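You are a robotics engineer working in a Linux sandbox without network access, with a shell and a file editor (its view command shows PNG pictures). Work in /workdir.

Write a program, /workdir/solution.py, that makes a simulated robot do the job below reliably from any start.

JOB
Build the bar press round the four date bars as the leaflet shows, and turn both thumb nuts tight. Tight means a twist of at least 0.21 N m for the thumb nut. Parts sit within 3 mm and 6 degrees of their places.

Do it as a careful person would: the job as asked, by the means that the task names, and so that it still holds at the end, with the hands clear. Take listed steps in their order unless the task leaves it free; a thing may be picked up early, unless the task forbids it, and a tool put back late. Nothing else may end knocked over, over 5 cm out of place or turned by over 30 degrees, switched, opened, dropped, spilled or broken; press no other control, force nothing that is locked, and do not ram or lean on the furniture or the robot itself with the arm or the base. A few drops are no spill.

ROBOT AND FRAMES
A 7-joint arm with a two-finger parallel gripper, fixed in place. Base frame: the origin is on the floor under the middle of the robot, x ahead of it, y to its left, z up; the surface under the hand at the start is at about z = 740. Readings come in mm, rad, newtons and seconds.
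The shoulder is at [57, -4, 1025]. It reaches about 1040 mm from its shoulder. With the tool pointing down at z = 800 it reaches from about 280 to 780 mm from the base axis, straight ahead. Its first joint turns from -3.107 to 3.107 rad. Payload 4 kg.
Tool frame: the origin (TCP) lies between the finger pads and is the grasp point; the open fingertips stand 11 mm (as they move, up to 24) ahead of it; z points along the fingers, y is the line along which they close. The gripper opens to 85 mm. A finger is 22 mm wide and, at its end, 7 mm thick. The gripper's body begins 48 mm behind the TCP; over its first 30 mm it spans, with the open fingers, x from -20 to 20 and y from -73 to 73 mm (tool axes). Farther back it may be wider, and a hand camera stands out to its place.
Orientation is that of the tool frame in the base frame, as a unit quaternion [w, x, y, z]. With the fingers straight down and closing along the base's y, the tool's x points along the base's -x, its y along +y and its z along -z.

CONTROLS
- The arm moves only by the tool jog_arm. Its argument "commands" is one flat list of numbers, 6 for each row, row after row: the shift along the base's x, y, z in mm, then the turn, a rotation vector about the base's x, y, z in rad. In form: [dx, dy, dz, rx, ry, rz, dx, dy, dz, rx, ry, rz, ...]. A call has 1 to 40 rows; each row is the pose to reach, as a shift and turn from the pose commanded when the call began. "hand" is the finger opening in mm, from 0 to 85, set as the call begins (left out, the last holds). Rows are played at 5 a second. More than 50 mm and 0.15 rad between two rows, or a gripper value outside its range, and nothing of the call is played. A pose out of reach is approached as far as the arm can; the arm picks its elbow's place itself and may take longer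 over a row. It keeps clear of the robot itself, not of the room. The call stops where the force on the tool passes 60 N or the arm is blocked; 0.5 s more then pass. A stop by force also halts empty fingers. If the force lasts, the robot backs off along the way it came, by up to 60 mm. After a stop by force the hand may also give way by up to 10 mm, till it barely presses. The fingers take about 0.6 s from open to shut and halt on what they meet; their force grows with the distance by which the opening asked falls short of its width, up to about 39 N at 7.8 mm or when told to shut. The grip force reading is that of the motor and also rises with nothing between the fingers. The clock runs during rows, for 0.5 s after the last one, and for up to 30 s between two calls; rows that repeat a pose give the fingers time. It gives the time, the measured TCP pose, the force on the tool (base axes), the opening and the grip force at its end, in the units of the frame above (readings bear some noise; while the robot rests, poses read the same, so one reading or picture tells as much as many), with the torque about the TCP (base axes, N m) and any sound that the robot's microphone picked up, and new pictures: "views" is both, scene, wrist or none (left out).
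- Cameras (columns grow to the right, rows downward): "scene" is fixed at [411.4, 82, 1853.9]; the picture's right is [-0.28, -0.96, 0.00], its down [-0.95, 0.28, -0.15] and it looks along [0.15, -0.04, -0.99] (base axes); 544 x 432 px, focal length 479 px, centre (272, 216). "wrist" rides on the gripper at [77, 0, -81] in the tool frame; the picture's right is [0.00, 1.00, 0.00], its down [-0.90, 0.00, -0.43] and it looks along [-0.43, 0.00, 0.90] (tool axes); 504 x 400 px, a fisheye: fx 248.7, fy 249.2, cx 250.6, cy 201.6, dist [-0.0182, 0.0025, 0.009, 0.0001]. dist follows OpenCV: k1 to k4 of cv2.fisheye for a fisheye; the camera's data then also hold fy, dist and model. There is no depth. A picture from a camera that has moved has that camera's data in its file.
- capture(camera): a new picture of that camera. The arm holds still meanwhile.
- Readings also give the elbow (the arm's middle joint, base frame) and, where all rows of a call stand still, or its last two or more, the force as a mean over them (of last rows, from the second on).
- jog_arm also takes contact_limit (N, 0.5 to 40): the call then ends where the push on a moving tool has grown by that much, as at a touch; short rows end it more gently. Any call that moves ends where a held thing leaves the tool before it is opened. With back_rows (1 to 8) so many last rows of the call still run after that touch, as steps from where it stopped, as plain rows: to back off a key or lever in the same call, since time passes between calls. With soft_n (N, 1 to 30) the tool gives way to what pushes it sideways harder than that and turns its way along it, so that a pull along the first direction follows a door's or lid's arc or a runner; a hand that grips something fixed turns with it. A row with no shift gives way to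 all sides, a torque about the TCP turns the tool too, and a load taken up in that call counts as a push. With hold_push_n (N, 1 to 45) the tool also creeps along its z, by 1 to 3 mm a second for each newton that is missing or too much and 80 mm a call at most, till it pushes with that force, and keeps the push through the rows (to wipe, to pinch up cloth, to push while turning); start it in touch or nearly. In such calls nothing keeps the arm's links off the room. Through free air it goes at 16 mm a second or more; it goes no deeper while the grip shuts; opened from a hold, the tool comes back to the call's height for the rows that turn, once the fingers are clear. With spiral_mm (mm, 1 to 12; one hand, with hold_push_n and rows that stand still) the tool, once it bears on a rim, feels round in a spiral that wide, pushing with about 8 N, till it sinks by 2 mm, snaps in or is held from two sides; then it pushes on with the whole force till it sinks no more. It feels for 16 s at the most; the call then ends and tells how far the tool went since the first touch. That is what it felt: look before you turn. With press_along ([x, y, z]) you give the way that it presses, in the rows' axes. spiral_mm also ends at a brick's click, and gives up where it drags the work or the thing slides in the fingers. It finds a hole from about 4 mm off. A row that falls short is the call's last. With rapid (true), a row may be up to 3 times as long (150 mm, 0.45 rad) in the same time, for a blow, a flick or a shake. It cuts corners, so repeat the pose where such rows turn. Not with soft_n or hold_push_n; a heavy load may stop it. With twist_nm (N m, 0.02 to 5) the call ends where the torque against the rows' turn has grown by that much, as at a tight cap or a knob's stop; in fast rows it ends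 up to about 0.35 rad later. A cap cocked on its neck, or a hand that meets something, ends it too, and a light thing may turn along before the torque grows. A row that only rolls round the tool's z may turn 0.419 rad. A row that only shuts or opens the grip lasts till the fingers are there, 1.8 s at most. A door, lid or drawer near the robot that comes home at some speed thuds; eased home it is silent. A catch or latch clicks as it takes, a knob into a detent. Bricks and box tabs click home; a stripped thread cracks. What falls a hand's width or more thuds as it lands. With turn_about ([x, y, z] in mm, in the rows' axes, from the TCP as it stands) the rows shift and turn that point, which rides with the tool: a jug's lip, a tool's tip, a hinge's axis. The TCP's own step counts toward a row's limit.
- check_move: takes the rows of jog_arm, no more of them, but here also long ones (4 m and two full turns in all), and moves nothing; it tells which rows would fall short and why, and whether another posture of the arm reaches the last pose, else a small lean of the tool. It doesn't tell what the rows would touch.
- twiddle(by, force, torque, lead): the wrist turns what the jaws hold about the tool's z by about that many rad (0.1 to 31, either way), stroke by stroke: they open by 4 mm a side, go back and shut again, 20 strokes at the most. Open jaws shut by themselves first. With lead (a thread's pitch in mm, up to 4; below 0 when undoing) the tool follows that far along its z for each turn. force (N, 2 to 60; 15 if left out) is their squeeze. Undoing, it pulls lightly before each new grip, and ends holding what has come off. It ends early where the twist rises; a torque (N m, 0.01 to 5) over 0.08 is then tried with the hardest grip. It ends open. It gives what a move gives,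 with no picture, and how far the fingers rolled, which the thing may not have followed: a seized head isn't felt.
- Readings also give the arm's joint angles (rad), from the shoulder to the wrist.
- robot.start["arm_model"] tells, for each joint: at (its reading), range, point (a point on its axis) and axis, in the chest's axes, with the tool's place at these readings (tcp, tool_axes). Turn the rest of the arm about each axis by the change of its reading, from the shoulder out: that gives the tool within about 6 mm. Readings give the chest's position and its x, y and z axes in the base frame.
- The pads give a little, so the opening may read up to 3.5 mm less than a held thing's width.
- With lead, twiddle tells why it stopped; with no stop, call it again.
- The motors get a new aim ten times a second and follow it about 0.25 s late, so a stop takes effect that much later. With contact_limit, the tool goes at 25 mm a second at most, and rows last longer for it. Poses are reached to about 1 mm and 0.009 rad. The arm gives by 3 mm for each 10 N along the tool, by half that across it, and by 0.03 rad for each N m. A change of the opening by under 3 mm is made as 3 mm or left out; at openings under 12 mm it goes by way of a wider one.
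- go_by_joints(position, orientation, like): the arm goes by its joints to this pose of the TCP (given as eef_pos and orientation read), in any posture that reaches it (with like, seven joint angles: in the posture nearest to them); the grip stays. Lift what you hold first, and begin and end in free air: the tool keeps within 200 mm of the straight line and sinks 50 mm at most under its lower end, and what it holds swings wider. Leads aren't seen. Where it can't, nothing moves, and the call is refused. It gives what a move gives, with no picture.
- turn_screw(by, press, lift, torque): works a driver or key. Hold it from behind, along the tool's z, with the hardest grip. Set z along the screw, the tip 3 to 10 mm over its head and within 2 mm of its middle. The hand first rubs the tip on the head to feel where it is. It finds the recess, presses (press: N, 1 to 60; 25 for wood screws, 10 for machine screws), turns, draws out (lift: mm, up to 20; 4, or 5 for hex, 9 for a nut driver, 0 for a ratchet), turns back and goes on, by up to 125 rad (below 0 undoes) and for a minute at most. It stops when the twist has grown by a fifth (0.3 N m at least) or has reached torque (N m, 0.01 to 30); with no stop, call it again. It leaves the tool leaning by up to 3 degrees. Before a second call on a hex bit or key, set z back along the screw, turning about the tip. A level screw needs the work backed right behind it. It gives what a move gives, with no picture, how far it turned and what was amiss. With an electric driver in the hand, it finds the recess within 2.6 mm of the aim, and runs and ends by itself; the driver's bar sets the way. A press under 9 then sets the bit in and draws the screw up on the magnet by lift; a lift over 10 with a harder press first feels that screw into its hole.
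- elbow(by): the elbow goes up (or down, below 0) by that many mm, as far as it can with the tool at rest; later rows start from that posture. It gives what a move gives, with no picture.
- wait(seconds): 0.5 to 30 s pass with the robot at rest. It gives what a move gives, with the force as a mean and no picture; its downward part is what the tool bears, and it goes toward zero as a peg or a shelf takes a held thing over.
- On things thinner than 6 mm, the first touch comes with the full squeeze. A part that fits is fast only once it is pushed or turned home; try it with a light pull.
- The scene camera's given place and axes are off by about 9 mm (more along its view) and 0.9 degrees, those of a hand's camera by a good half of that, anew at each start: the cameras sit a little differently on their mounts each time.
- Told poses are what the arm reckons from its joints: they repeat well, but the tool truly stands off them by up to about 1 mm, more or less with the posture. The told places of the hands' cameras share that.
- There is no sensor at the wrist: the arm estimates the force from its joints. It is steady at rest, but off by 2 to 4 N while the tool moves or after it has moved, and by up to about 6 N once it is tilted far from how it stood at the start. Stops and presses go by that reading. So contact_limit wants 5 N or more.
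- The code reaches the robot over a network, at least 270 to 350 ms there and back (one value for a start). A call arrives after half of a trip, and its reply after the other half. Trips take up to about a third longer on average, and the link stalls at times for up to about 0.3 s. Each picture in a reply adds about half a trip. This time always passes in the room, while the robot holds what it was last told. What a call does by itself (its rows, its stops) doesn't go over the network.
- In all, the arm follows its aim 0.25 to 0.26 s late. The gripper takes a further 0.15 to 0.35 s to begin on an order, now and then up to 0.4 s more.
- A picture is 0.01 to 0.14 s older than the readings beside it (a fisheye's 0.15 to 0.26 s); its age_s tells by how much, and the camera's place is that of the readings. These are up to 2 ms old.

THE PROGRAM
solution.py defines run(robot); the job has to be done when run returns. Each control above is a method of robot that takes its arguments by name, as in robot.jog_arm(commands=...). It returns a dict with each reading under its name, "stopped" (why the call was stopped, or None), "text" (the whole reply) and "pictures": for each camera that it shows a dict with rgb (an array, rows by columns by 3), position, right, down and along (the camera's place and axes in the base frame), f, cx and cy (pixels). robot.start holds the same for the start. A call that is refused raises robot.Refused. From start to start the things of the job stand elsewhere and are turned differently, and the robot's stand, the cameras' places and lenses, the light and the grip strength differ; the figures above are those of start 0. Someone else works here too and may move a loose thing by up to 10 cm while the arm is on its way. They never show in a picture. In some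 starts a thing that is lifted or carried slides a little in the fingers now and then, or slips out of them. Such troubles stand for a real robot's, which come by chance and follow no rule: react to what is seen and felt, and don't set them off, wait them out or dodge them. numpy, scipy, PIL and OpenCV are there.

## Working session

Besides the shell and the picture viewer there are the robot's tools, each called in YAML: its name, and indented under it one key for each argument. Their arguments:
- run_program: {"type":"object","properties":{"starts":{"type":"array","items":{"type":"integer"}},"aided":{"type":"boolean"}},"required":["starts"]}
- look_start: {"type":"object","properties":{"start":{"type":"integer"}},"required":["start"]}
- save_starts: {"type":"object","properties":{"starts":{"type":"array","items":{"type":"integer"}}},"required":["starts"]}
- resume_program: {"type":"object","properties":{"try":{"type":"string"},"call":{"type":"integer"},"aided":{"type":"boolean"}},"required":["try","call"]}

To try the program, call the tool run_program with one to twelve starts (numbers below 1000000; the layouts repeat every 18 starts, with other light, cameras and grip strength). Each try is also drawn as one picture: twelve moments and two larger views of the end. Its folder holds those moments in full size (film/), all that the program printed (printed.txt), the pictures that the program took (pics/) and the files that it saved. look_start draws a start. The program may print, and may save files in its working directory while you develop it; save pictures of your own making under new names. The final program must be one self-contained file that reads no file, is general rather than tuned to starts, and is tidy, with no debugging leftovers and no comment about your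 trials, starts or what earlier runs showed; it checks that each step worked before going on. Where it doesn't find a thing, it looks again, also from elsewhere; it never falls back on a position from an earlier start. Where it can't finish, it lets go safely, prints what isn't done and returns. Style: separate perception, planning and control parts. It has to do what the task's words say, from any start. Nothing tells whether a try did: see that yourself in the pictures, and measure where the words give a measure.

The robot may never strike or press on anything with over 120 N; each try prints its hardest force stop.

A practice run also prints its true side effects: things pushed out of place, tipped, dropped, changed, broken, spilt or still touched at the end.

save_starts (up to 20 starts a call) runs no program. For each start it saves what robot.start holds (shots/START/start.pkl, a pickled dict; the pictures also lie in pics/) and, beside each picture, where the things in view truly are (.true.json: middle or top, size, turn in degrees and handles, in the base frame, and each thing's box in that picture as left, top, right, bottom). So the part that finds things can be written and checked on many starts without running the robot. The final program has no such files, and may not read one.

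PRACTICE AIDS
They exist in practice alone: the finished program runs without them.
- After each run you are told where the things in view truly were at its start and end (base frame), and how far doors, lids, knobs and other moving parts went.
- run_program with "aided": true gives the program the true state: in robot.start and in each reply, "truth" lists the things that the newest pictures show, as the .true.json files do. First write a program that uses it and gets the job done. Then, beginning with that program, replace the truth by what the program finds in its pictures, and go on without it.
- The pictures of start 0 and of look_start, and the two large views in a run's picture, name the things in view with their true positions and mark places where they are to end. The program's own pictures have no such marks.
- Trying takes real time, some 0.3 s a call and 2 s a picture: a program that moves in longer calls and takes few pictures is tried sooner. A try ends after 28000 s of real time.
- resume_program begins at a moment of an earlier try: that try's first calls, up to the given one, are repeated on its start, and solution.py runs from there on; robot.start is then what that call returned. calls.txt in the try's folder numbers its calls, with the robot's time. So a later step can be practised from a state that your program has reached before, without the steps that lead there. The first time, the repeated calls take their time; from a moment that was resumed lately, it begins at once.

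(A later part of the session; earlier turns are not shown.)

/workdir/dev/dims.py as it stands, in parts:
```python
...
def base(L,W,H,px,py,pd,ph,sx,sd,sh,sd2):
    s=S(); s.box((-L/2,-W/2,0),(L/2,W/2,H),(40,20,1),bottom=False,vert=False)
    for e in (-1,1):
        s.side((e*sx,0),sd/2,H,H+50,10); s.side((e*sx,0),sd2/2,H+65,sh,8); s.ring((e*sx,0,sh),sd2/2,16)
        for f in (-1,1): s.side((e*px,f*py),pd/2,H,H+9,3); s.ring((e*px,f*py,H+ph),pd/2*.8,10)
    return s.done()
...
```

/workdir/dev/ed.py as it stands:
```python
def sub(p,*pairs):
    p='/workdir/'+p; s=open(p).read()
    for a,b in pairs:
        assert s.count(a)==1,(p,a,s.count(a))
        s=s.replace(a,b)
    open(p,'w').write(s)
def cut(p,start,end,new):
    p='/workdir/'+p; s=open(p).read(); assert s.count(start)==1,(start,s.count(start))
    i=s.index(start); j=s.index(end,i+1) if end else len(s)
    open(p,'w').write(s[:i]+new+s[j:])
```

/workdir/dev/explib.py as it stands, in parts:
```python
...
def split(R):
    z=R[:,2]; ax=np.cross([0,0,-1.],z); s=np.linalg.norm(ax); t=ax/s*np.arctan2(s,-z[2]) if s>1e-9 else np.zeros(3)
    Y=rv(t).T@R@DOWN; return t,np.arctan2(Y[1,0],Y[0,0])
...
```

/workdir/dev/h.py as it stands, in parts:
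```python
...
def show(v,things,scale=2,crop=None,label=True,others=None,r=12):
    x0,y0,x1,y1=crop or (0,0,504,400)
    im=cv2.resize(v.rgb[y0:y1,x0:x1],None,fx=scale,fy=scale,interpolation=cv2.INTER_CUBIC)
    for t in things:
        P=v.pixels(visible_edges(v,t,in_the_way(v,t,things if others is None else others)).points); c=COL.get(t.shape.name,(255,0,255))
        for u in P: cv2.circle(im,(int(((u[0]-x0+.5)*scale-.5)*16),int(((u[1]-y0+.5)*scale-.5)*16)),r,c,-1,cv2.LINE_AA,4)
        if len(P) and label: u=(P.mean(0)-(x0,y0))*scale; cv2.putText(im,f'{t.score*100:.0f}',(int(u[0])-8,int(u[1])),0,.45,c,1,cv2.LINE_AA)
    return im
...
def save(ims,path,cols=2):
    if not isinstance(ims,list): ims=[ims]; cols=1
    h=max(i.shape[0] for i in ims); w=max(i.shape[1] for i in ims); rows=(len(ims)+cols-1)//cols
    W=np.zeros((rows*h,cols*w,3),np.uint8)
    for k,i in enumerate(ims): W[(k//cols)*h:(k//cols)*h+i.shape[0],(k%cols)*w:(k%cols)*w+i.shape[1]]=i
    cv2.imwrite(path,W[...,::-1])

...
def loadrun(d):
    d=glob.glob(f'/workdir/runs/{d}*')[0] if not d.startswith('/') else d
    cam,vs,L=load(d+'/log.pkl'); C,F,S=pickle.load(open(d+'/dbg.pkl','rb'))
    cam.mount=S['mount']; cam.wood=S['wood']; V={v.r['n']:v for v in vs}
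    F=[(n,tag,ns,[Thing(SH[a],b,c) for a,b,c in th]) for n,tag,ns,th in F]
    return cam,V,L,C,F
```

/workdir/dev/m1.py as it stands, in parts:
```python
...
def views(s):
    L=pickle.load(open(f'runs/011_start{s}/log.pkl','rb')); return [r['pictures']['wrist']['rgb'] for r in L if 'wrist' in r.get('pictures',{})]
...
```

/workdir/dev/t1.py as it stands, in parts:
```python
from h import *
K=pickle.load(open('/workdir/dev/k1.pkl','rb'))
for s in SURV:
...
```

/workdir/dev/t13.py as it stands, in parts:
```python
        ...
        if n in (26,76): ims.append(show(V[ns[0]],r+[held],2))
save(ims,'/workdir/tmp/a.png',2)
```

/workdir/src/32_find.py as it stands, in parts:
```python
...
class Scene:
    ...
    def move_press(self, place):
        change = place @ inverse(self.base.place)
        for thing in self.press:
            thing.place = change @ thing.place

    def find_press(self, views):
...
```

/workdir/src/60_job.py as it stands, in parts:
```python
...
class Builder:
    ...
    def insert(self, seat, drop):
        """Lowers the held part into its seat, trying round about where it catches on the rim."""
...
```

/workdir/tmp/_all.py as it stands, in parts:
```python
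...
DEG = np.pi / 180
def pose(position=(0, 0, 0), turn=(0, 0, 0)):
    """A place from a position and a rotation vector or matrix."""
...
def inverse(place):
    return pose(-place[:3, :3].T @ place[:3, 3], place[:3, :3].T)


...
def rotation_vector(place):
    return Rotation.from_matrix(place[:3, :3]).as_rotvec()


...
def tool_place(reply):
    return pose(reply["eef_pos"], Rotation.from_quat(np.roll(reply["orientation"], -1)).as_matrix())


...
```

```bash
cd /workdir; cat > nn.sh <<'E'
#!/bin/bash
# nn.sh run from to [all]: notes between calls
f=$(ls -d /workdir/runs/$1*/notes.txt | head -1)
awk -v a=${2:-0} -v b=${3:-99999} -v all=${4:-} '{n=$1; gsub(/[\[\]]/,"",n); if(n+0>=a && n+0<=b && (all!="" || $0 ~ /^\[/)) print}' $f | sed 's/  */ /g; s/\[ /[/g; s/ \]/]/g; s/.views.: .wrist./W/; s/.contact_limit./cl/' | cut -c1-${W:-190}
E
chmod +x nn.sh; ./nn.sh 013_start4 | grep -v settle | cut -c1-140
```

```text
[16] calib base 530.1 0.3 791.0 y10.1 t0.0 s0.62 [72.14 -2.87 -86.57] [0.28 0.15 0.05] | true d[0.09 0.32 0.] y10 t0
[16] loose 20 [355. -543.5] [776.5 497.5] mat 548.0 -269.4 744.0 y0.0 t0.0 s0.68; mat 549.4 319.6 743.9 y0.1 t0.0 s0.57; rack 558.9 320.1 75
[16] ===== wall
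[18] plan cost 1.0 open 34 at [0. 0. 11.] lean 0.0 tool lean 0.0 None 0.0s
[25] held wall 538.3 -47.1 868.7 y10.1 t0.2 s0.67 d [-0.04 0.04 0.91] [0.04 -0.01 0.22] | true d[0.32 -0.12 -0.27] y10 t0
[25] press True moved [0.12 -0.01 0.22] base 530.2 0.2 791.2 y10.0 t0.1 s0.62
[26] held wall 538.8 -46.5 784.9 y9.6 t0.2 s0.70 d [-0.04 -0.03 0.17] [-0.04 -0.02 -0.01] | true d[0.77 0.5 -0.14] y10 t0
[26] press True moved [0.13 0.3 -0.08] base 530.3 0.5 791.1 y10.2 t0.1 s0.62
[33] held wall 539.2 -47.1 774.4 y10.2 t0.2 s0.74 d [-0.01 0.04 -0.01] [-0.06 -0.01 -0.1] | true d[0.16 -0.12 -0.63] y10 t0
[33] height 9.6 [0.33 -0.51]
[34] height -0.0 [0.17 -0.29]
[36] press True moved [-0.07 -0.13 0.18] base 530.4 0.5 791.3 y10.2 t0.1 s0.62
[36] SEATED wall 539.0 -46.7 764.9 y10.1 t0.2 s0.82 off [0.22 0.06 -0.1] | true d[-0. 0.31 -0.09] y10 t0
[36] ===== wall
[38] plan cost 0.7 open 34 at [0. 0. 11.] lean 0.0 tool lean 0.0 None 0.0s
[45] held wall 522.1 47.8 869.6 y-169.4 t0.6 s0.69 d [-0.11 -0.07 0.48] [-0.14 -0.16 -0.07] | true d[0.14 -0.18 -0.44] y-169 t0
[45] press True moved [0.48 -0.39 -0.15] base 530.9 0.1 791.2 y10.4 t0.1 s0.62
[46] held wall 522.1 47.1 785.9 y-169.4 t0.2 s0.77 d [0.01 0.07 0.02] [-0.16 -0.07 0.04] | true d[0.08 0.12 -0.06] y-169 t0
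[46] press True moved [-0.41 -0.59 -0.06] base 530.5 -0.5 791.1 y10.3 t0.2 s0.62
[53] held wall 521.9 47.4 774.0 y-169.8 t0.1 s0.77 d [0.02 0.02 -0.] [-0.12 0.13 0.03] | true d[-0.06 0.36 0.04] y-170 t1
[53] height 9.2 [-0.28 -0.58]
[54] height -0.1 [-0.41 -0.38]
[56] press True moved [0.02 0.64 -0.01] base 530.6 0.2 791.1 y10.2 t0.3 s0.62
[56] SEATED wall 521.8 47.6 764.7 y-169.9 t0.1 s0.78 off [0.07 -0.15 -0.09] | true d[-0.17 0.56 -0.28] y-170 t0
[56] ===== plate
[58] plan cost 1.9 open 22 at [0. 0. 17.] lean 0.0 tool lean 0.0 None 0.1s
[65] held plate 495.4 -4.7 871.3 y100.3 t0.9 s0.58 d [-0.89 -0.01 1.18] [-0.27 -0.36 -0.16] | true d[0.38 0.25 -0.66] y-170 t1
[65] press True moved [0.28 0.12 -0.33] base 530.8 0.3 790.8 y10.3 t0.2 s0.62
[66] held plate 496.9 -6.1 800.5 y100.5 t0.4 s0.65 d [-0. 0.05 -0.1] [-0.11 -0.19 -0.08] | true d[-0.12 0.92 -1.47] y-170 t0
[66] press True moved [0.01 -0.08 0.36] base 530.8 0.3 791.1 y10.2 t0.2 s0.62
[73] held plate 496.5 -5.7 789.0 y100.3 t0.4 s0.58 d [-0.04 -0.08 0.02] [0.04 0.01 0.13] | true d[0.52 0.3 -0.99] y-170 t1
[73] height 22.1 [0.11 -0.16]
[74] height -0.6 [0.4 0.15]
[76] press True moved [-0.21 -0.07 -0.24] base 530.6 0.2 790.9 y10.3 t0.2 s0.62
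[76] SEATED plate 496.4 -6.3 766.6 y100.4 t0.2 s0.70 off [-0.39 -0.37 -0.03] | true d[0.43 0.73 -0.35] y-170 t0
[76] ===== plate
[78] plan cost 1.9 open 22 at [0. 0. 17.] lean 0.0 tool lean 0.0 None 0.1s
[85] held plate 530.2 1.2 870.9 y100.8 t1.1 s0.56 d [-0.98 -0.04 1.26] [-0.38 0.02 -0.04] | true d[0.19 0.17 -1.15] y-169 t1
[85] press True moved [-0.1 0.26 0.01] base 530.5 0.4 790.9 y10.3 t0.1 s0.62
[86] held plate 530.1 1.0 800.2 y100.5 t0.2 s0.65 d [-0.09 0.06 0.24] [-0.06 -0.07 -0.12] | true d[0.12 -0. -0.78] y-170 t0
[86] press True moved [0.36 -0.34 0.58] base 530.9 0.1 791.5 y10.3 t0.3 s0.62
[93] held plate 531.1 0.2 789.6 y100.3 t0.5 s0.62 d [-0.16 -0.01 0.3] [-0.11 -0.26 0.16] | true d[0.08 1.16 -1.38] y-170 t0
[93] height 22.4 [-0.02 -0.29]
[94] height -1.6 [0.46 -0.32]
[96] press True moved [-0.09 0.22 -0.28] base 530.7 0.3 791.2 y10.2 t0.1 s0.62
[96] SEATED plate 531.5 0.1 766.9 y100.3 t0.2 s0.68 off [-0.45 -0.84 -0.04] | true d[0.52 0.09 -0.14] y-170 t0
[96] ===== plate
[98] plan cost 2.0 open 22 at [0. 0. 17.] lean 0.0 tool lean 0.0 None 0.1s
[105] held plate 564.7 9.5 867.4 y-79.8 t3.5 s0.53 d [-3.26 0.16 4.82] [-0.44 -3.06 -0.] | true d[-0.27 2.47 -4.57] y-170 t1
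[105] press True moved [0.38 -0.21 -0.06] base 531.1 0.0 791.1 y9.8 t0.1 s0.62
[106] held plate 565.3 5.4 799.5 y-79.5 t2.1 s0.63 d [1.01 -0.05 0.32] [0.14 2.31 -0.22] | true d[0.28 1.45 -4.49] y-170 t3
[106] press True moved [-0.54 0.01 0.33] base 530.5 0.1 791.5 y10.2 t0.1 s0.62
[113] held plate 564.9 5.9 790.3 y-79.5 t0.1 s0.61 d [0.14 0.01 -0.09] [0.07 -0.05 -0.04] | true d[-0.13 0.93 -3.65] y-170 t1
[113] height 23.2 [0.41 -0.12]
[114] height -3.4 [-0.44 0.2]
[116] press True moved [-0.11 0.1 0.08] base 530.4 0.2 791.5 y10.1 t0.1 s0.62
[116] SEATED plate 565.1 6.0 767.1 y-79.7 t0.1 s0.65 off [0.39 0.25 -0.03] | true d[0.11 -0. 0.15] y-170 t0
[116] ===== plate
[118] plan cost 9.6 open 22 at [22. -0. 17.] lean 8.0 tool lean 8.0 None 0.8s
[125] held plate 460.6 -11.1 870.9 y-79.6 t0.8 s0.59 d [-0.86 -0.2 1.24] [-0.09 0.46 0.19] | true d[0.61 0.87 -0.12] y-169 t1
[125] press True moved [0.24 -0.14 -0.7] base 530.6 -0.0 790.9 y10.3 t0.0 s0.62
[126] held plate 462.0 -12.0 800.8 y-79.8 t0.3 s0.59 d [0.01 -0.15 -0.02] [-0.02 -0.1 0.09] | true d[0.97 1.05 -0.21] y-169 t1
[126] press True moved [0.29 -0.06 0.21] base 530.9 -0.0 791.1 y10.1 t0.0 s0.62
[129] held plate 461.9 -12.5 789.3 y-79.8 t0.5 s0.54 d [0.09 0.04 -0.04] [-0.06 0.05 0.03] | true d[0.93 0.5 -0.68] y-169 t0
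[129] height 22.4 [0.45 0.13]
[130] height 0.3 [0.41 -0.07]
[132] press True moved [-0.11 0.4 -0.28] base 530.9 0.3 790.8 y10.1 t0.0 s0.62
[132] SEATED plate 461.7 -12.2 766.7 y-79.5 t0.0 s0.71 off [0.4 0.46 -0.02] | true d[0.71 0.78 -0.34] y-170 t0
[132] ===== plate
[134] plan cost 9.7 open 22 at [22. -0. 17.] lean 8.0 tool lean 8.0 None 0.4s
[141] held plate 602.3 12.5 871.6 y-79.6 t0.6 s0.61 d [-0.56 -0.19 0.47] [-0.23 0.41 0.25] | true d[0.32 0.48 0.58] y-169 t0
[141] press True moved [-0.75 0.81 -0.66] base 529.9 0.9 790.2 y9.1 t0.0 s0.62
[143] held plate 590.7 1.0 831.7 y17.5 t8.3 s0.43 d [0.03 0.26 0.31] [-0.19 0.07 -0.09] | true d[-0.35 0.03 -0.31] y-72 t8
[143] press False moved [0. 0. 0.88] base 530.1 1.1 791.2 y7.4 t0.0 s0.62
[143] TROUBLE the press was moved
[143] PUT ASIDE
```

```bash
cd /workdir; ./nn.sh 013_start4 140 150 a| cut -c1-170; echo; ./nn.sh 013_start5 115 | grep -v settle | cut -c1-160; echo; ./nn.sh 013_start7 | grep -E 'TROUB|SEAT|===|height|False|PUT|plan' | cut -c1-130
```

```text
 140 jog 372s [0. 0. 87.63] -> [583.5, 408.8, 897.0] l[-0.11 8.26] y-180.0 F[-0.2, 0.0, -2.0] g4.0/35.6 q7 -0.716 
 141 jog 375s [23.16 -421.08 -0.01] {W} -> [607.0, -13.1, 896.9] l[7.84 1.54] y100.7 F[0.9, 1.1, 0.6] g4.0/35.9 q7 -1.36 
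[141] held plate 602.3 12.5 871.6 y-79.6 t0.6 s0.61 d [-0.56 -0.19 0.47] [-0.23 0.41 0.25] | true d[0.32 0.48 0.58] y-169 t0
[141] press True moved [-0.75 0.81 -0.66] base 529.9 0.9 790.2 y9.1 t0.0 s0.62
 142 jog 380s [5.65 29.51 -43.73] {cl: 8} -> [612.0, 8.1, 860.5] l[-0.68 -0.1] y-162.5 F[0.1, 0.5, -0.6] g4.0/36.1 q7 -0.073 TOUCH 
 143 jog 381s [0. 0. 0.] {W} -> [611.8, 8.1, 860.6] l[-0.68 -0.1] y-162.5 F[0.0, 0.5, -0.7] g4.0/36.1 q7 -0.073 
[143] held plate 590.7 1.0 831.7 y17.5 t8.3 s0.43 d [0.03 0.26 0.31] [-0.19 0.07 -0.09] | true d[-0.35 0.03 -0.31] y-72 t8
[143] press False moved [0. 0. 0.88] base 530.1 1.1 791.2 y7.4 t0.0 s0.62
[143] TROUBLE the press was moved
[143] PUT ASIDE
 144 jog 383s [0. 0. 46.64] -> [612.0, 8.4, 907.3] l[-0.7 0.01] y-162.5 F[-0.9, 0.0, 0.9] g4.0/35.9 q7 -0.04 
 145 jog 385s [-26.99 223.61 -9.88] -> [584.9, 232.2, 897.5] l[0.55 8.49] y-179.7 F[0.2, 1.4, -0.3] g4.0/36.1 q7 -0.602 
 146 jog 390s [0.11 -0.19 -92.95] {cl: 8} -> [584.9, 231.9, 804.3] l[0.55 8.38] y-179.7 F[-1.1, 2.4, 0.1] g4.0/35.8 q7 -0.614 
 147 jog 394s [0.11 0.11 -17.75] {cl: 5} -> [584.9, 231.8, 789.4] l[0.34 8.6] y180.0 F[-1.8, 0.1, 0.9] g4.0/36.2 q7 -0.621 TOUCH 
 148 jog 396s [0. 0. 0.] {'hand': 13.0} -> [584.9, 231.8, 789.4] l[0.34 8.6] y180.0 F[-1.4, 0.1, 0.3] g12.8/0.1 q7 -0.621 
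 149 jog 398s [0. 0. 90.64] {W} -> [585.0, 232.0, 879.9] l[0.46 8.49] y-180.0 F[-1.1, 0.1, 0.5] g12.8/0.0 q7 -0.597 
 150 jog 401s [-136.93 -81.15 63.53] {W, 'hand': 85} -> [447.7, 150.9, 942.8] l[-0.11 -0.11] y179.9 F[0.7, 1.0, 0.6] g85.1/0.0 q7 -0.63 

[115] height 1.8 [0.12 0.36]
[117] press True moved [0.13 -0.06 -0.21] base 573.7 20.9 790.7 y171.7 t2.0 s0.65
[117] SEATED plate 608.7 15.3 766.4 y-97.6 t2.1 s0.67 off [0.39 0.09 -0.] | true d[-0.3 -0.68 -0.61] y-7 t0
[117] ===== plate
[119] plan cost 9.8 open 22 at [22. 0. 17.] lean 8.0 tool lean 8.0 None 0.8s
[126] held plate 504.6 30.5 868.2 y-97.6 t2.7 s0.65 d [-0.72 -0.02 3.72] [0.34 -2.58 -0.14] | true d[0.58 -0.51 -4.78] y-8 t0
[126] press True moved [0.1 0.07 0.13] base 573.8 20.9 790.6 y171.6 t4.9 s0.65
[127] held plate 505.5 31.5 799.6 y-98.0 t0.3 s0.62 d [-0.04 0.09 -0.04] [0.06 -0.21 -0.11] | true d[0.46 -0.46 -4.37] y-8 t3
[127] press True moved [-0.26 -0.11 0.64] base 573.5 20.8 790.3 y171.6 t12.1 s0.65
[131] held plate 505.8 31.1 788.4 y-98.2 t0.6 s0.68 d [0.04 -0.01 -0.16] [0.32 0. 0.24] | true d[-0.21 -0.9 -3.57] y-8 t3
[131] height 21.0 [-0.25 -0.75]
[132] height -1.5 [-0.3 -0.9]
[134] press True moved [-0.47 0.65 0.35] base 573.1 21.4 785.4 y171.7 t29.0 s0.65
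[134] TROUBLE the plate doesn't sit in its place
[142] loose 15 [401.5 -539.] [803.5 508.] mat 600.9 -276.6 743.8 y178.8 t0.0 s0.66; mat 597.5 318.6 743.8 y-0.0 t0.0 s0.54; rack 608.5 319.2 753.2 y89.9 t0.0 s0
[144] plan none 0
[144] plan none 0
[144] TROUBLE there is no way to take the plate
[152] loose 15 [401.5 -539.] [803.5 508.] mat 600.9 -276.6 743.8 y178.8 t0.0 s0.66; mat 597.5 318.6 743.8 y-0.0 t0.0 s0.54; rack 608.1 319.1 752.2 y89.9 t0.0 s0
[154] plan none 0
[154] plan none 0
[154] TROUBLE there is no way to take the plate

[16] ===== wall
[18] plan cost 1.9 open 34 at [0. 0. 11.] lean 0.0 tool lean 0.0 None 0.0s
[33] height 9.6 [-0.09 0.21]
[34] height -0.4 [0.07 0.42]
[36] SEATED wall 461.5 85.5 764.5 y-100.4 t0.2 s0.83 off [-0.55 0.46 -0.12] | true d[0.5 -0.47 -0.45] y-100 t0
[36] ===== wall
[38] plan cost 5.6 open 34 at [-35. 0. 11.] lean 0.0 tool lean 0.0 None 0.1s
[40] TROUBLE the wall was moved
[51] plan cost 2.0 open 34 at [0. 0. 11.] lean 0.0 tool lean 0.0 None 0.0s
[66] height 10.2 [0.23 -0.05]
[67] height -0.2 [0.25 -0.38]
[69] SEATED wall 556.5 67.9 764.6 y79.2 t0.2 s0.80 off [0.2 -0.29 -0.16] | true d[0.49 -0.05 -0.41] y79 t0
[69] ===== plate
[71] plan cost 0.6 open 22 at [0. 0. 17.] lean 0.0 tool lean 0.0 None 0.0s
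[86] height 21.1 [1.93 0.19]
[87] height 18.6 [0.7 0.5]
[96] height 22.2 [0.62 0.54]
[97] height 16.5 [0.8 0.71]
[102] height 22.1 [0.41 -0.19]
[103] height 15.6 [0.22 0.34]
[112] height 22.6 [0.66 -0.79]
[113] height 14.3 [0.53 -0.59]
[122] height 22.3 [0.21 -0.18]
[123] height 14.2 [0.24 -0.26]
[132] height 23.3 [0.04 1.2]
[133] height 14.9 [-0.31 0.96]
[139] height 22.9 [-0.92 1.34]
[140] height 15.4 [-1.03 0.95]
[147] height 21.9 [-0.43 0.78]
[148] height 15.3 [-0.47 -0.]
[157] height 23.2 [-1.86 -1.48]
[158] height 15.1 [-1.81 -0.65]
[167] height 22.0 [-1.62 -1.79]
[168] height 15.4 [-1.01 -1.27]
[177] height 20.0 [0.32 -1.33]
[178] height 13.9 [0.28 -0.43]
[179] TROUBLE the plate doesn't go in
[179] PUT ASIDE
[195] plan cost 5.7 open 22 at [0. 0. 17.] lean 0.0 tool lean 0.0 None 0.4s
[202] press False moved [0. 0. -1.7] base 508.2 72.3 781.5 y74.9 t35.6 s0.66
[228] press False moved [0. 0. -0.14] base 513.7 74.9 754.8 y45.6 t73.2 s0.66
```

```bash
cd /workdir; cat > /tmp/x.py <<'E'
import sys; sys.path.insert(0,'/workdir/dev')
from ed import *
sub('src/32_find.py',("""        change = place @ inverse(self.base.place)
        for thing in self.press:
            thing.place = change @ thing.place
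""","""        for thing in self.built:
            thing.place = place @ inverse(self.base.place) @ thing.place
        self.base.place = place
"""))
E
python3 /tmp/x.py; cd dev; cat > v.py <<'E'
"""v.py run n1 n2 ... [--c x0,y0,x1,y1] [--s scale] [--raw]: views with the fits made on them"""
from h import *
a=sys.argv[1:]; opt=lambda k,d:(a[a.index(k)+1] if k in a else d)
crop=tuple(map(int,opt('--c','0,0,504,400').split(','))); sc=float(opt('--s',1.5)); cols=int(opt('--n',2))
ns=[]
for x in a[1:]:
    if x.startswith('--'): break
    ns.append(x)
cam,V,L,C,F=loadrun(a[0]); ims=[]
for n in ns:
    raw=n.endswith('r'); n=int(n.rstrip('r')); th={}
    for k,tag,vn,t in F:
        if n in vn and not (tag=='survey' and th): th[tag]=t
    if 'seated' in th: th.pop('press',0)
    im=show(V[n],[] if raw else sum(th.values(),[]),sc,crop,r=10 if sc<3 else 14); cv2.putText(im,str(n),(5,20),0,.7,(255,255,255),2); ims.append(im)
save(ims,'/workdir/tmp/a.png',cols)
E
python3 v.py 013_start5 126 126r 127 127r --c 170,130,350,370 --s 2.7 --n 4; cp ../tmp/a.png ../tmp/b.png; cd ..; ./nn.sh 013_start7 71 97 a | cut -c1-330;  cd dev; python3 v.py 013_start7 78 79 86 96 --c 100,100,400,400 --s 1.6 --n 4
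```

```text
 71 jog 219s [-0.51 -120.5 0.79] {W, 'hand': 60} -> [538.8, 220.4, 879.1] l[0.11 -0.12] y179.5 F[0.6, 1.5, -0.7] g60.0/0.0 q7 -0.792 
[71] settle plate 553.4 280.3 763.6 y179.2 t0.0 s0.72 | true d[0.41 0.3 -0.4] y-91 t0
[71] plan cost 0.6 open 22 at [0. 0. 17.] lean 0.0 tool lean 0.0 None 0.0s
 72 jog 221s [14.61 59.9 -0.61] {'hand': 22.0} -> [553.8, 280.2, 878.4] l[-0.23 0.35] y179.0 F[2.4, -0.7, 0.7] g22.0/0.0 q7 -0.859 
 73 jog 225s [-0.39 0.1 -64.74] {W, cl: 8} -> [553.0, 280.2, 813.8] l[0.23 -0.12] y179.0 F[0.6, -0.1, -0.5] g22.0/0.1 q7 -0.892 
[73] settle plate 553.4 280.3 763.5 y179.2 t0.0 s0.72 | true d[0.39 0.35 -0.46] y-91 t0
 74 jog 228s [0.39 0.15 -25.08] {cl: 6} -> [553.4, 280.4, 787.7] l[-0.23 -0.11] y179.5 F[2.2, 0.5, 0.2] g22.0/0.0 q7 -0.899 
 75 jog 230s [0. 0. 0.] {'hand': 0.0} -> [553.4, 280.4, 787.7] l[-0.23 -0.11] y179.5 F[2.0, 0.5, 0.2] g4.1/30.3 q7 -0.899 
 76 jog 232s [0. 0. 20.] -> [553.3, 280.6, 808.3] l[-0.23 -0.11] y179.5 F[2.1, 0.6, -0.3] g4.1/31.7 q7 -0.899 
 77 jog 234s [0. 0. 88.98] -> [553.4, 280.1, 897.4] l[-0.46 -0.11] y179.5 F[-0.9, 2.6, -0.7] g4.1/30.8 q7 -0.838 
 78 jog 236s [-50.4 -237.6 -0.17] {W} -> [503.0, 42.4, 897.4] l[0.24 0.09] y169.2 F[0.4, 0.1, -1.0] g4.1/31.3 q7 -0.635 
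[78] held plate 501.2 42.8 870.3 y169.1 t2.1 s0.62 d [-1.84 0.04 1.92] [0.05 -2.04 0.02] | true d[-1.8 -0.2 -3.7] y-101 t0
[78] press True moved [-0.38 -0.02 -0.26] base 508.6 76.5 790.8 y79.5 t0.1 s0.66
 79 jog 240s [0.54 -0.17 -69.77] {W, cl: 8} -> [503.7, 42.8, 827.8] l[-0.17 -1.83] y169.1 F[1.5, 0.1, 0.4] g4.1/30.8 q7 -0.74 
[79] held plate 501.3 43.3 798.6 y169.1 t2.0 s0.63 d [-1.53 -0. 2.] [0.03 -1.87 0.02] | true d[-2.66 0.29 -5.4] y-101 t2
[79] press True moved [-0.36 0.14 0.28] base 508.3 76.7 791.1 y79.5 t0.1 s0.66
 80 jog 242s [-0. -0.44 -0.23] -> [503.2, 42.6, 827.3] l[-1.02 -3.59] y169.5 F[2.1, 1.8, 0.7] g4.1/31.0 q7 -0.768 
 81 jog 243s [0.5 -0.24 0.27] -> [504.5, 42.4, 827.0] l[-0.45 -3.53] y169.1 F[-1.6, 1.5, -0.3] g4.1/31.3 q7 -0.764 
 82 jog 244s [-0.8 -0.04 0.57] -> [503.2, 42.3, 828.2] l[-0.96 -4.05] y169.1 F[0.7, 1.6, -0.4] g4.1/31.0 q7 -0.778 
 83 jog 246s [0.5 0.06 -0.63] -> [504.8, 42.4, 827.9] l[-1.03 -3.59] y169.1 F[1.8, 0.5, -1.1] g4.1/31.3 q7 -0.771 
 84 jog 247s [-1.1 -0.04 -0.33] -> [502.9, 42.3, 827.3] l[-0.44 -3.53] y169.5 F[2.9, 0.1, -1.0] g4.1/30.6 q7 -0.757 
 85 jog 250s [0. 0. -9.] {cl: 8} -> [502.8, 42.1, 818.1] l[-0.44 -3.53] y169.5 F[-0.1, 1.1, -1.9] g4.1/30.6 q7 -0.768 
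 86 jog 251s [0. 0. 0.] {W} -> [502.9, 42.1, 818.3] l[-0.44 -3.53] y169.5 F[-0.1, 1.1, -2.0] g4.1/30.7 q7 -0.768 
[86] held plate 500.8 42.6 787.9 y169.5 t1.2 s0.69 d [-0.75 0.01 1.05] [0.03 -1. 0.03] | true d[-3.22 0.55 -7.06] y-100 t4
[86] height 21.1 [1.93 0.19]
 87 jog 253s [0. 0. -24.14] {cl: 8} -> [503.6, 41.8, 815.8] l[-0.72 -4.08] y169.5 F[0.4, -1.0, -0.4] g4.1/31.1 q7 -0.778 TOUCH 
[87] height 18.6 [0.7 0.5]
 88 jog 255s [-0.7 0.5 14.] -> [502.2, 42.0, 829.8] l[-0.17 -3.09] y169.5 F[0.0, 1.7, 0.8] g4.1/30.9 q7 -0.738 
 89 jog 256s [1.65 0.36 1.4] {W, cl: 8} -> [503.8, 43.2, 831.4] l[-1.15 -4.96] y169.3 F[-0.1, -1.2, -1.8] g4.1/30.4 q7 -0.78 
[89] held plate 501.9 43.4 800.2 y169.2 t0.0 s0.66 d [-0.66 -0.02 0.77] [0.08 -0.32 0.01] | true d[-4.15 0.45 -7.83] y-101 t5
[89] press True moved [0.44 0.21 -0.28] base 508.7 77.0 790.8 y79.6 t0.1 s0.66
 90 jog 258s [0.98 -0.66 -2.12] -> [504.8, 42.0, 828.9] l[-1.15 -4.96] y169.3 F[2.0, 1.1, -1.3] g4.1/31.1 q7 -0.78 
 91 jog 259s [-0.02 0.54 0.38] -> [504.5, 43.2, 828.8] l[-1.15 -4.96] y169.3 F[1.2, 0.8, -1.5] g4.1/31.2 q7 -0.782 
 92 jog 260s [0.28 -0.66 0.48] -> [504.7, 42.0, 829.8] l[-1.13 -4.96] y169.8 F[1.7, 0.9, -2.0] g4.1/30.8 q7 -0.771 
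 93 jog 261s [0.08 0.54 -0.52] -> [505.8, 42.8, 829.3] l[-1.15 -4.96] y169.3 F[0.6, 1.0, -1.0] g4.1/31.2 q7 -0.778 
 94 jog 263s [-1.02 -0.26 -0.02] -> [504.5, 41.8, 829.5] l[-1.15 -4.96] y169.3 F[0.9, 1.7, 0.2] g4.1/30.9 q7 -0.778 
 95 jog 266s [0. 0. -9.] {cl: 8} -> [504.3, 42.1, 820.1] l[-1.15 -4.96] y169.3 F[1.0, 1.1, 0.7] g4.1/30.6 q7 -0.791 
 96 jog 267s [0. 0. 0.] {W} -> [504.3, 42.1, 820.2] l[-1.15 -4.96] y169.3 F[1.3, 1.1, 0.7] g4.1/30.6 q7 -0.791 
[96] held plate 502.2 42.4 788.7 y169.2 t0.3 s0.70 d [-0.13 0.01 0.26] [0. -0.19 0.01] | true d[-3.78 0.36 -8.3] y-101 t5
[96] height 22.2 [0.62 0.54]
 97 jog 269s [0. 0. -25.15] {cl: 8} -> [503.7, 42.0, 814.6] l[-1.2 -5.42] y169.3 F[1.6, -1.1, 0.1] g4.1/31.4 q7 -0.808 TOUCH 
[97] height 16.5 [0.8 0.71]
```

View /workdir/tmp/b.png

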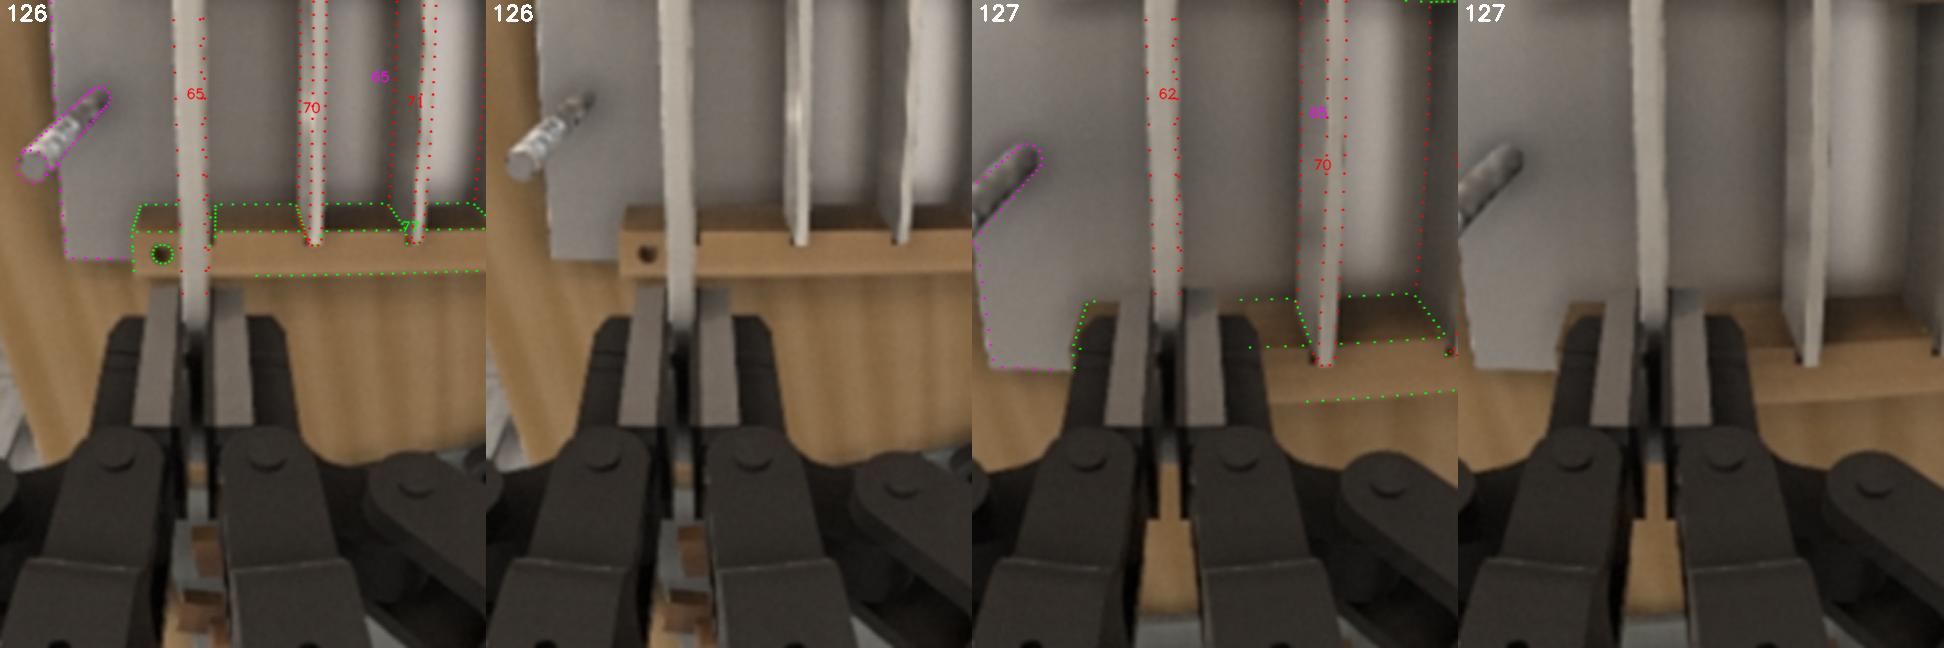

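View /workdir/tmp/a.png

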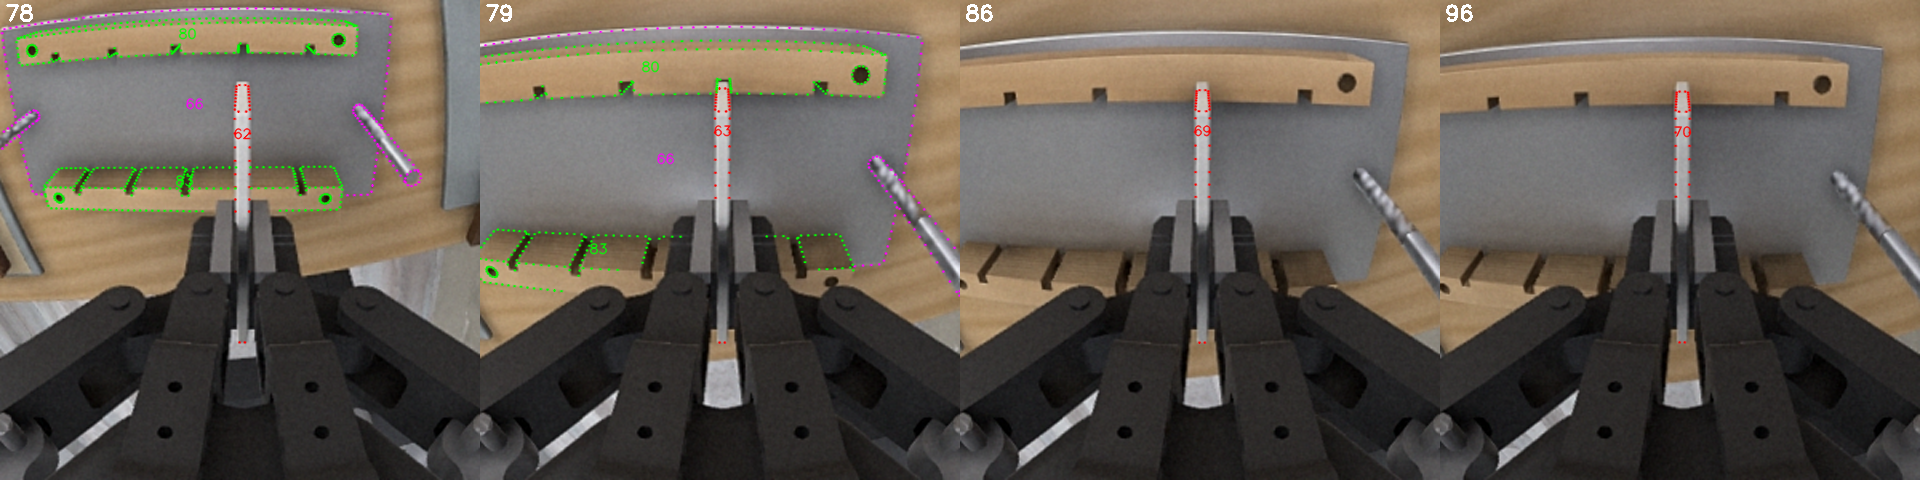

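```bash
cd /workdir/dev; cat > t15.py <<'E'
from h import *
cam,V,L,C,F=loadrun('013_start7')
cmd=tool_place(L[0]); 
for n in range(1,98):
    row=np.array(C[n][1]['commands'][-6:])
    cmd=pose(cmd[:3,3]+row[:3],pose(turn=row[3:])[:3,:3]@cmd[:3,:3]); t=tool_place(L[n])
    if L[n]['stopped']: cmd=t; print('stop')
    if n>=66 or 24<n<35: print(n,row[:3],t[:3,3]-cmd[:3,3],rotation_vector(t@inverse(cmd))/DEG,np.array2string(np.array(L[n]['joint angles'])-L[n-1]['joint angles'],precision=3))
E
python3 t15.py
```

```text
25 [-176.62 -281.55   -0.45] [-0.8  -0.07 -0.1 ] [ 0.1  -0.08  0.11] [-0.839 -0.532 -0.192  1.311 -0.08  -0.583 -0.206]
26 [ -0.45   0.21 -84.07] [-0.54 -0.28 -0.24] [ 0.2   0.23 -0.09] [ 0.104  0.122  0.158  0.094  0.157 -0.209 -0.125]
27 [ 0.25  0.04 -1.92] [-0.29  0.08 -0.22] [0.02 0.   0.02] [ 0.002  0.003 -0.003  0.012  0.033 -0.011 -0.03 ]
28 [-0.25 -0.36 -0.02] [ 0.06  0.44 -0.1 ] [-0.15 -0.23  0.13] [ 0.     0.     0.     0.    -0.002  0.     0.   ]
29 [-0.35 -0.36 -0.12] [-0.49 -0.   -0.58] [-0.11  0.01 -0.01] [-0.009  0.006 -0.005 -0.005 -0.008  0.005  0.011]
30 [0.55 0.44 0.48] [ 0.16 -0.54 -0.07] [-0.08  0.25 -0.14] [ 0.    -0.002  0.    -0.004 -0.004  0.004  0.003]
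31 [-0.65  0.54 -0.52] [ 0.11 -0.89 -0.05] [-0.02 -0.08  0.13] [ 0.002 -0.005  0.001  0.013  0.012 -0.014 -0.005]
32 [ 0.  0. -9.] [ 0.21 -0.59 -0.05] [-0.02 -0.08  0.04] [ 0.012  0.015  0.021  0.005  0.018 -0.021 -0.016]
33 [0. 0. 0.] [ 0.21 -0.59  0.05] [-0.02 -0.08  0.04] [0. 0. 0. 0. 0. 0. 0.]
34 [  0.     0.   -12.64] [ 0.51 -0.59  2.69] [-0.33  0.11  0.04] [ 0.021  0.016  0.027  0.003  0.022 -0.019 -0.021]
66 [0. 0. 0.] [ 0.6  -0.07  0.26] [ 0.21  0.21 -0.05] [ 0.    -0.002  0.     0.     0.     0.     0.   ]
stop
67 [  0.     0.   -13.21] [0. 0. 0.] [0. 0. 0.] [ 0.013  0.012  0.019  0.005  0.016 -0.017 -0.013]
68 [0. 0. 0.] [0. 0. 0.] [0. 0. 0.] [0. 0. 0. 0. 0. 0. 0.]
69 [ 0.    0.   92.91] [ 0.   -0.1   0.39] [ 0. -0.  0.] [-0.045 -0.126 -0.11  -0.084 -0.126  0.186  0.09 ]
70 [-16.58 272.6   -0.51] [-0.82  0.4  -0.4 ] [ 0.11 -0.12  0.17] [ 0.758  0.03   0.417 -0.359 -0.284  0.042 -1.576]
71 [  -0.51 -120.5     0.79] [-0.11  0.2   0.21] [ 0.23 -0.23  0.35] [-0.26  -0.12  -0.033  0.262 -0.005 -0.124  0.135]
72 [14.61 59.9  -0.61] [0.28 0.1  0.13] [0.   0.12 0.07] [ 0.132  0.089  0.011 -0.185  0.014  0.102 -0.067]
73 [ -0.39   0.1  -64.74] [-0.12 -0.01  0.27] [ 0.23  0.   -0.2 ] [ 0.009  0.068  0.045  0.085  0.035 -0.164 -0.033]
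74 [  0.39   0.15 -25.08] [-0.11  0.04 -0.75] [ 0.01 -0.11  0.15] [ 0.017  0.038  0.024  0.009  0.017 -0.042 -0.007]
75 [0. 0. 0.] [-0.11  0.04 -0.75] [ 0.01 -0.11  0.15] [0. 0. 0. 0. 0. 0. 0.]
76 [ 0.  0. 20.] [-0.21  0.24 -0.15] [ 0.01 -0.11  0.15] [-0.015 -0.024 -0.033 -0.014  0.005  0.047  0.   ]
77 [ 0.    0.   88.98] [-0.11 -0.26 -0.03] [-0.22 -0.1   0.15] [-0.006 -0.112 -0.031 -0.096 -0.075  0.19   0.061]
78 [ -50.4  -237.6    -0.17] [-0.11 -0.36  0.14] [ 0.04 -0.04  0.19] [-0.548 -0.244 -0.032  0.475 -0.07  -0.237  0.203]
79 [  0.54  -0.17 -69.77] [0.05 0.21 0.31] [0.18 0.05 0.02] [ 0.056  0.09   0.079  0.113  0.114 -0.224 -0.105]
80 [-0.   -0.44 -0.23] [-0.45  0.46  0.04] [-0.11  0.17  0.31] [ 0.019 -0.019  0.019  0.033  0.028 -0.043 -0.028]
81 [ 0.5  -0.24  0.27] [ 0.35  0.5  -0.52] [0.2  0.34 0.16] [-0.008  0.004 -0.003 -0.003 -0.007 -0.002  0.004]
82 [-0.8  -0.04  0.57] [-0.14  0.44  0.11] [ 0.   -0.01 -0.  ] [ 0.01  -0.011  0.008  0.012  0.009 -0.011 -0.014]
83 [ 0.5   0.06 -0.63] [0.96 0.49 0.44] [-0.27  0.11 -0.17] [ 0.     0.007 -0.003 -0.012 -0.006  0.014  0.007]
84 [-1.1  -0.04 -0.33] [0.16 0.43 0.17] [0.03 0.28 0.14] [-0.012  0.    -0.007  0.005 -0.003 -0.005  0.014]
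85 [ 0.  0. -9.] [ 0.06  0.23 -0.03] [0.03 0.28 0.14] [ 0.01   0.016  0.016  0.009  0.012 -0.024 -0.011]
86 [0. 0. 0.] [0.16 0.23 0.17] [0.03 0.28 0.14] [-0.001  0.    -0.002  0.     0.     0.     0.   ]
stop
87 [  0.     0.   -24.14] [0. 0. 0.] [0. 0. 0.] [ 0.01   0.     0.014  0.007  0.011 -0.018 -0.01 ]
88 [-0.7  0.5 14. ] [-0.7 -0.3  0. ] [0.27 0.44 0.01] [-0.026 -0.017 -0.032 -0.025 -0.041  0.056  0.04 ]
89 [1.65 0.36 1.4 ] [-0.75  0.54  0.2 ] [0.09 0.16 0.04] [ 0.028 -0.021  0.025  0.028  0.027 -0.038 -0.042]
90 [ 0.98 -0.66 -2.12] [-0.73 -0.   -0.18] [ 0.09  0.2  -0.09] [ 0.002  0.007  0.003 -0.002  0.003 -0.006  0.   ]
91 [-0.02  0.54  0.38] [-1.01  0.65 -0.66] [ 0.09  0.23 -0.22] [ 0.001  0.     0.     0.     0.     0.    -0.002]
92 [ 0.28 -0.66  0.48] [-1.1   0.11 -0.13] [0.07 0.27 0.1 ] [-0.005 -0.002 -0.003  0.     0.     0.004  0.011]
93 [ 0.08  0.54 -0.52] [-0.08  0.37 -0.11] [ 0.07  0.31 -0.03] [ 0.005  0.002  0.003 -0.003 -0.002  0.    -0.007]
94 [-1.02 -0.26 -0.02] [-0.36 -0.38  0.11] [ 0.08  0.35 -0.16] [-0.003 -0.002  0.     0.005  0.    -0.002  0.   ]
95 [ 0.  0. -9.] [-0.56 -0.08 -0.29] [ 0.08  0.35 -0.16] [ 0.012  0.014  0.016  0.007  0.013 -0.024 -0.013]
96 [0. 0. 0.] [-0.56 -0.08 -0.19] [ 0.08  0.35 -0.16] [0. 0. 0. 0. 0. 0. 0.]
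stop
97 [  0.     0.   -25.15] [0. 0. 0.] [0. 0. 0.] [ 0.014  0.003  0.019  0.016  0.014 -0.032 -0.017]
```

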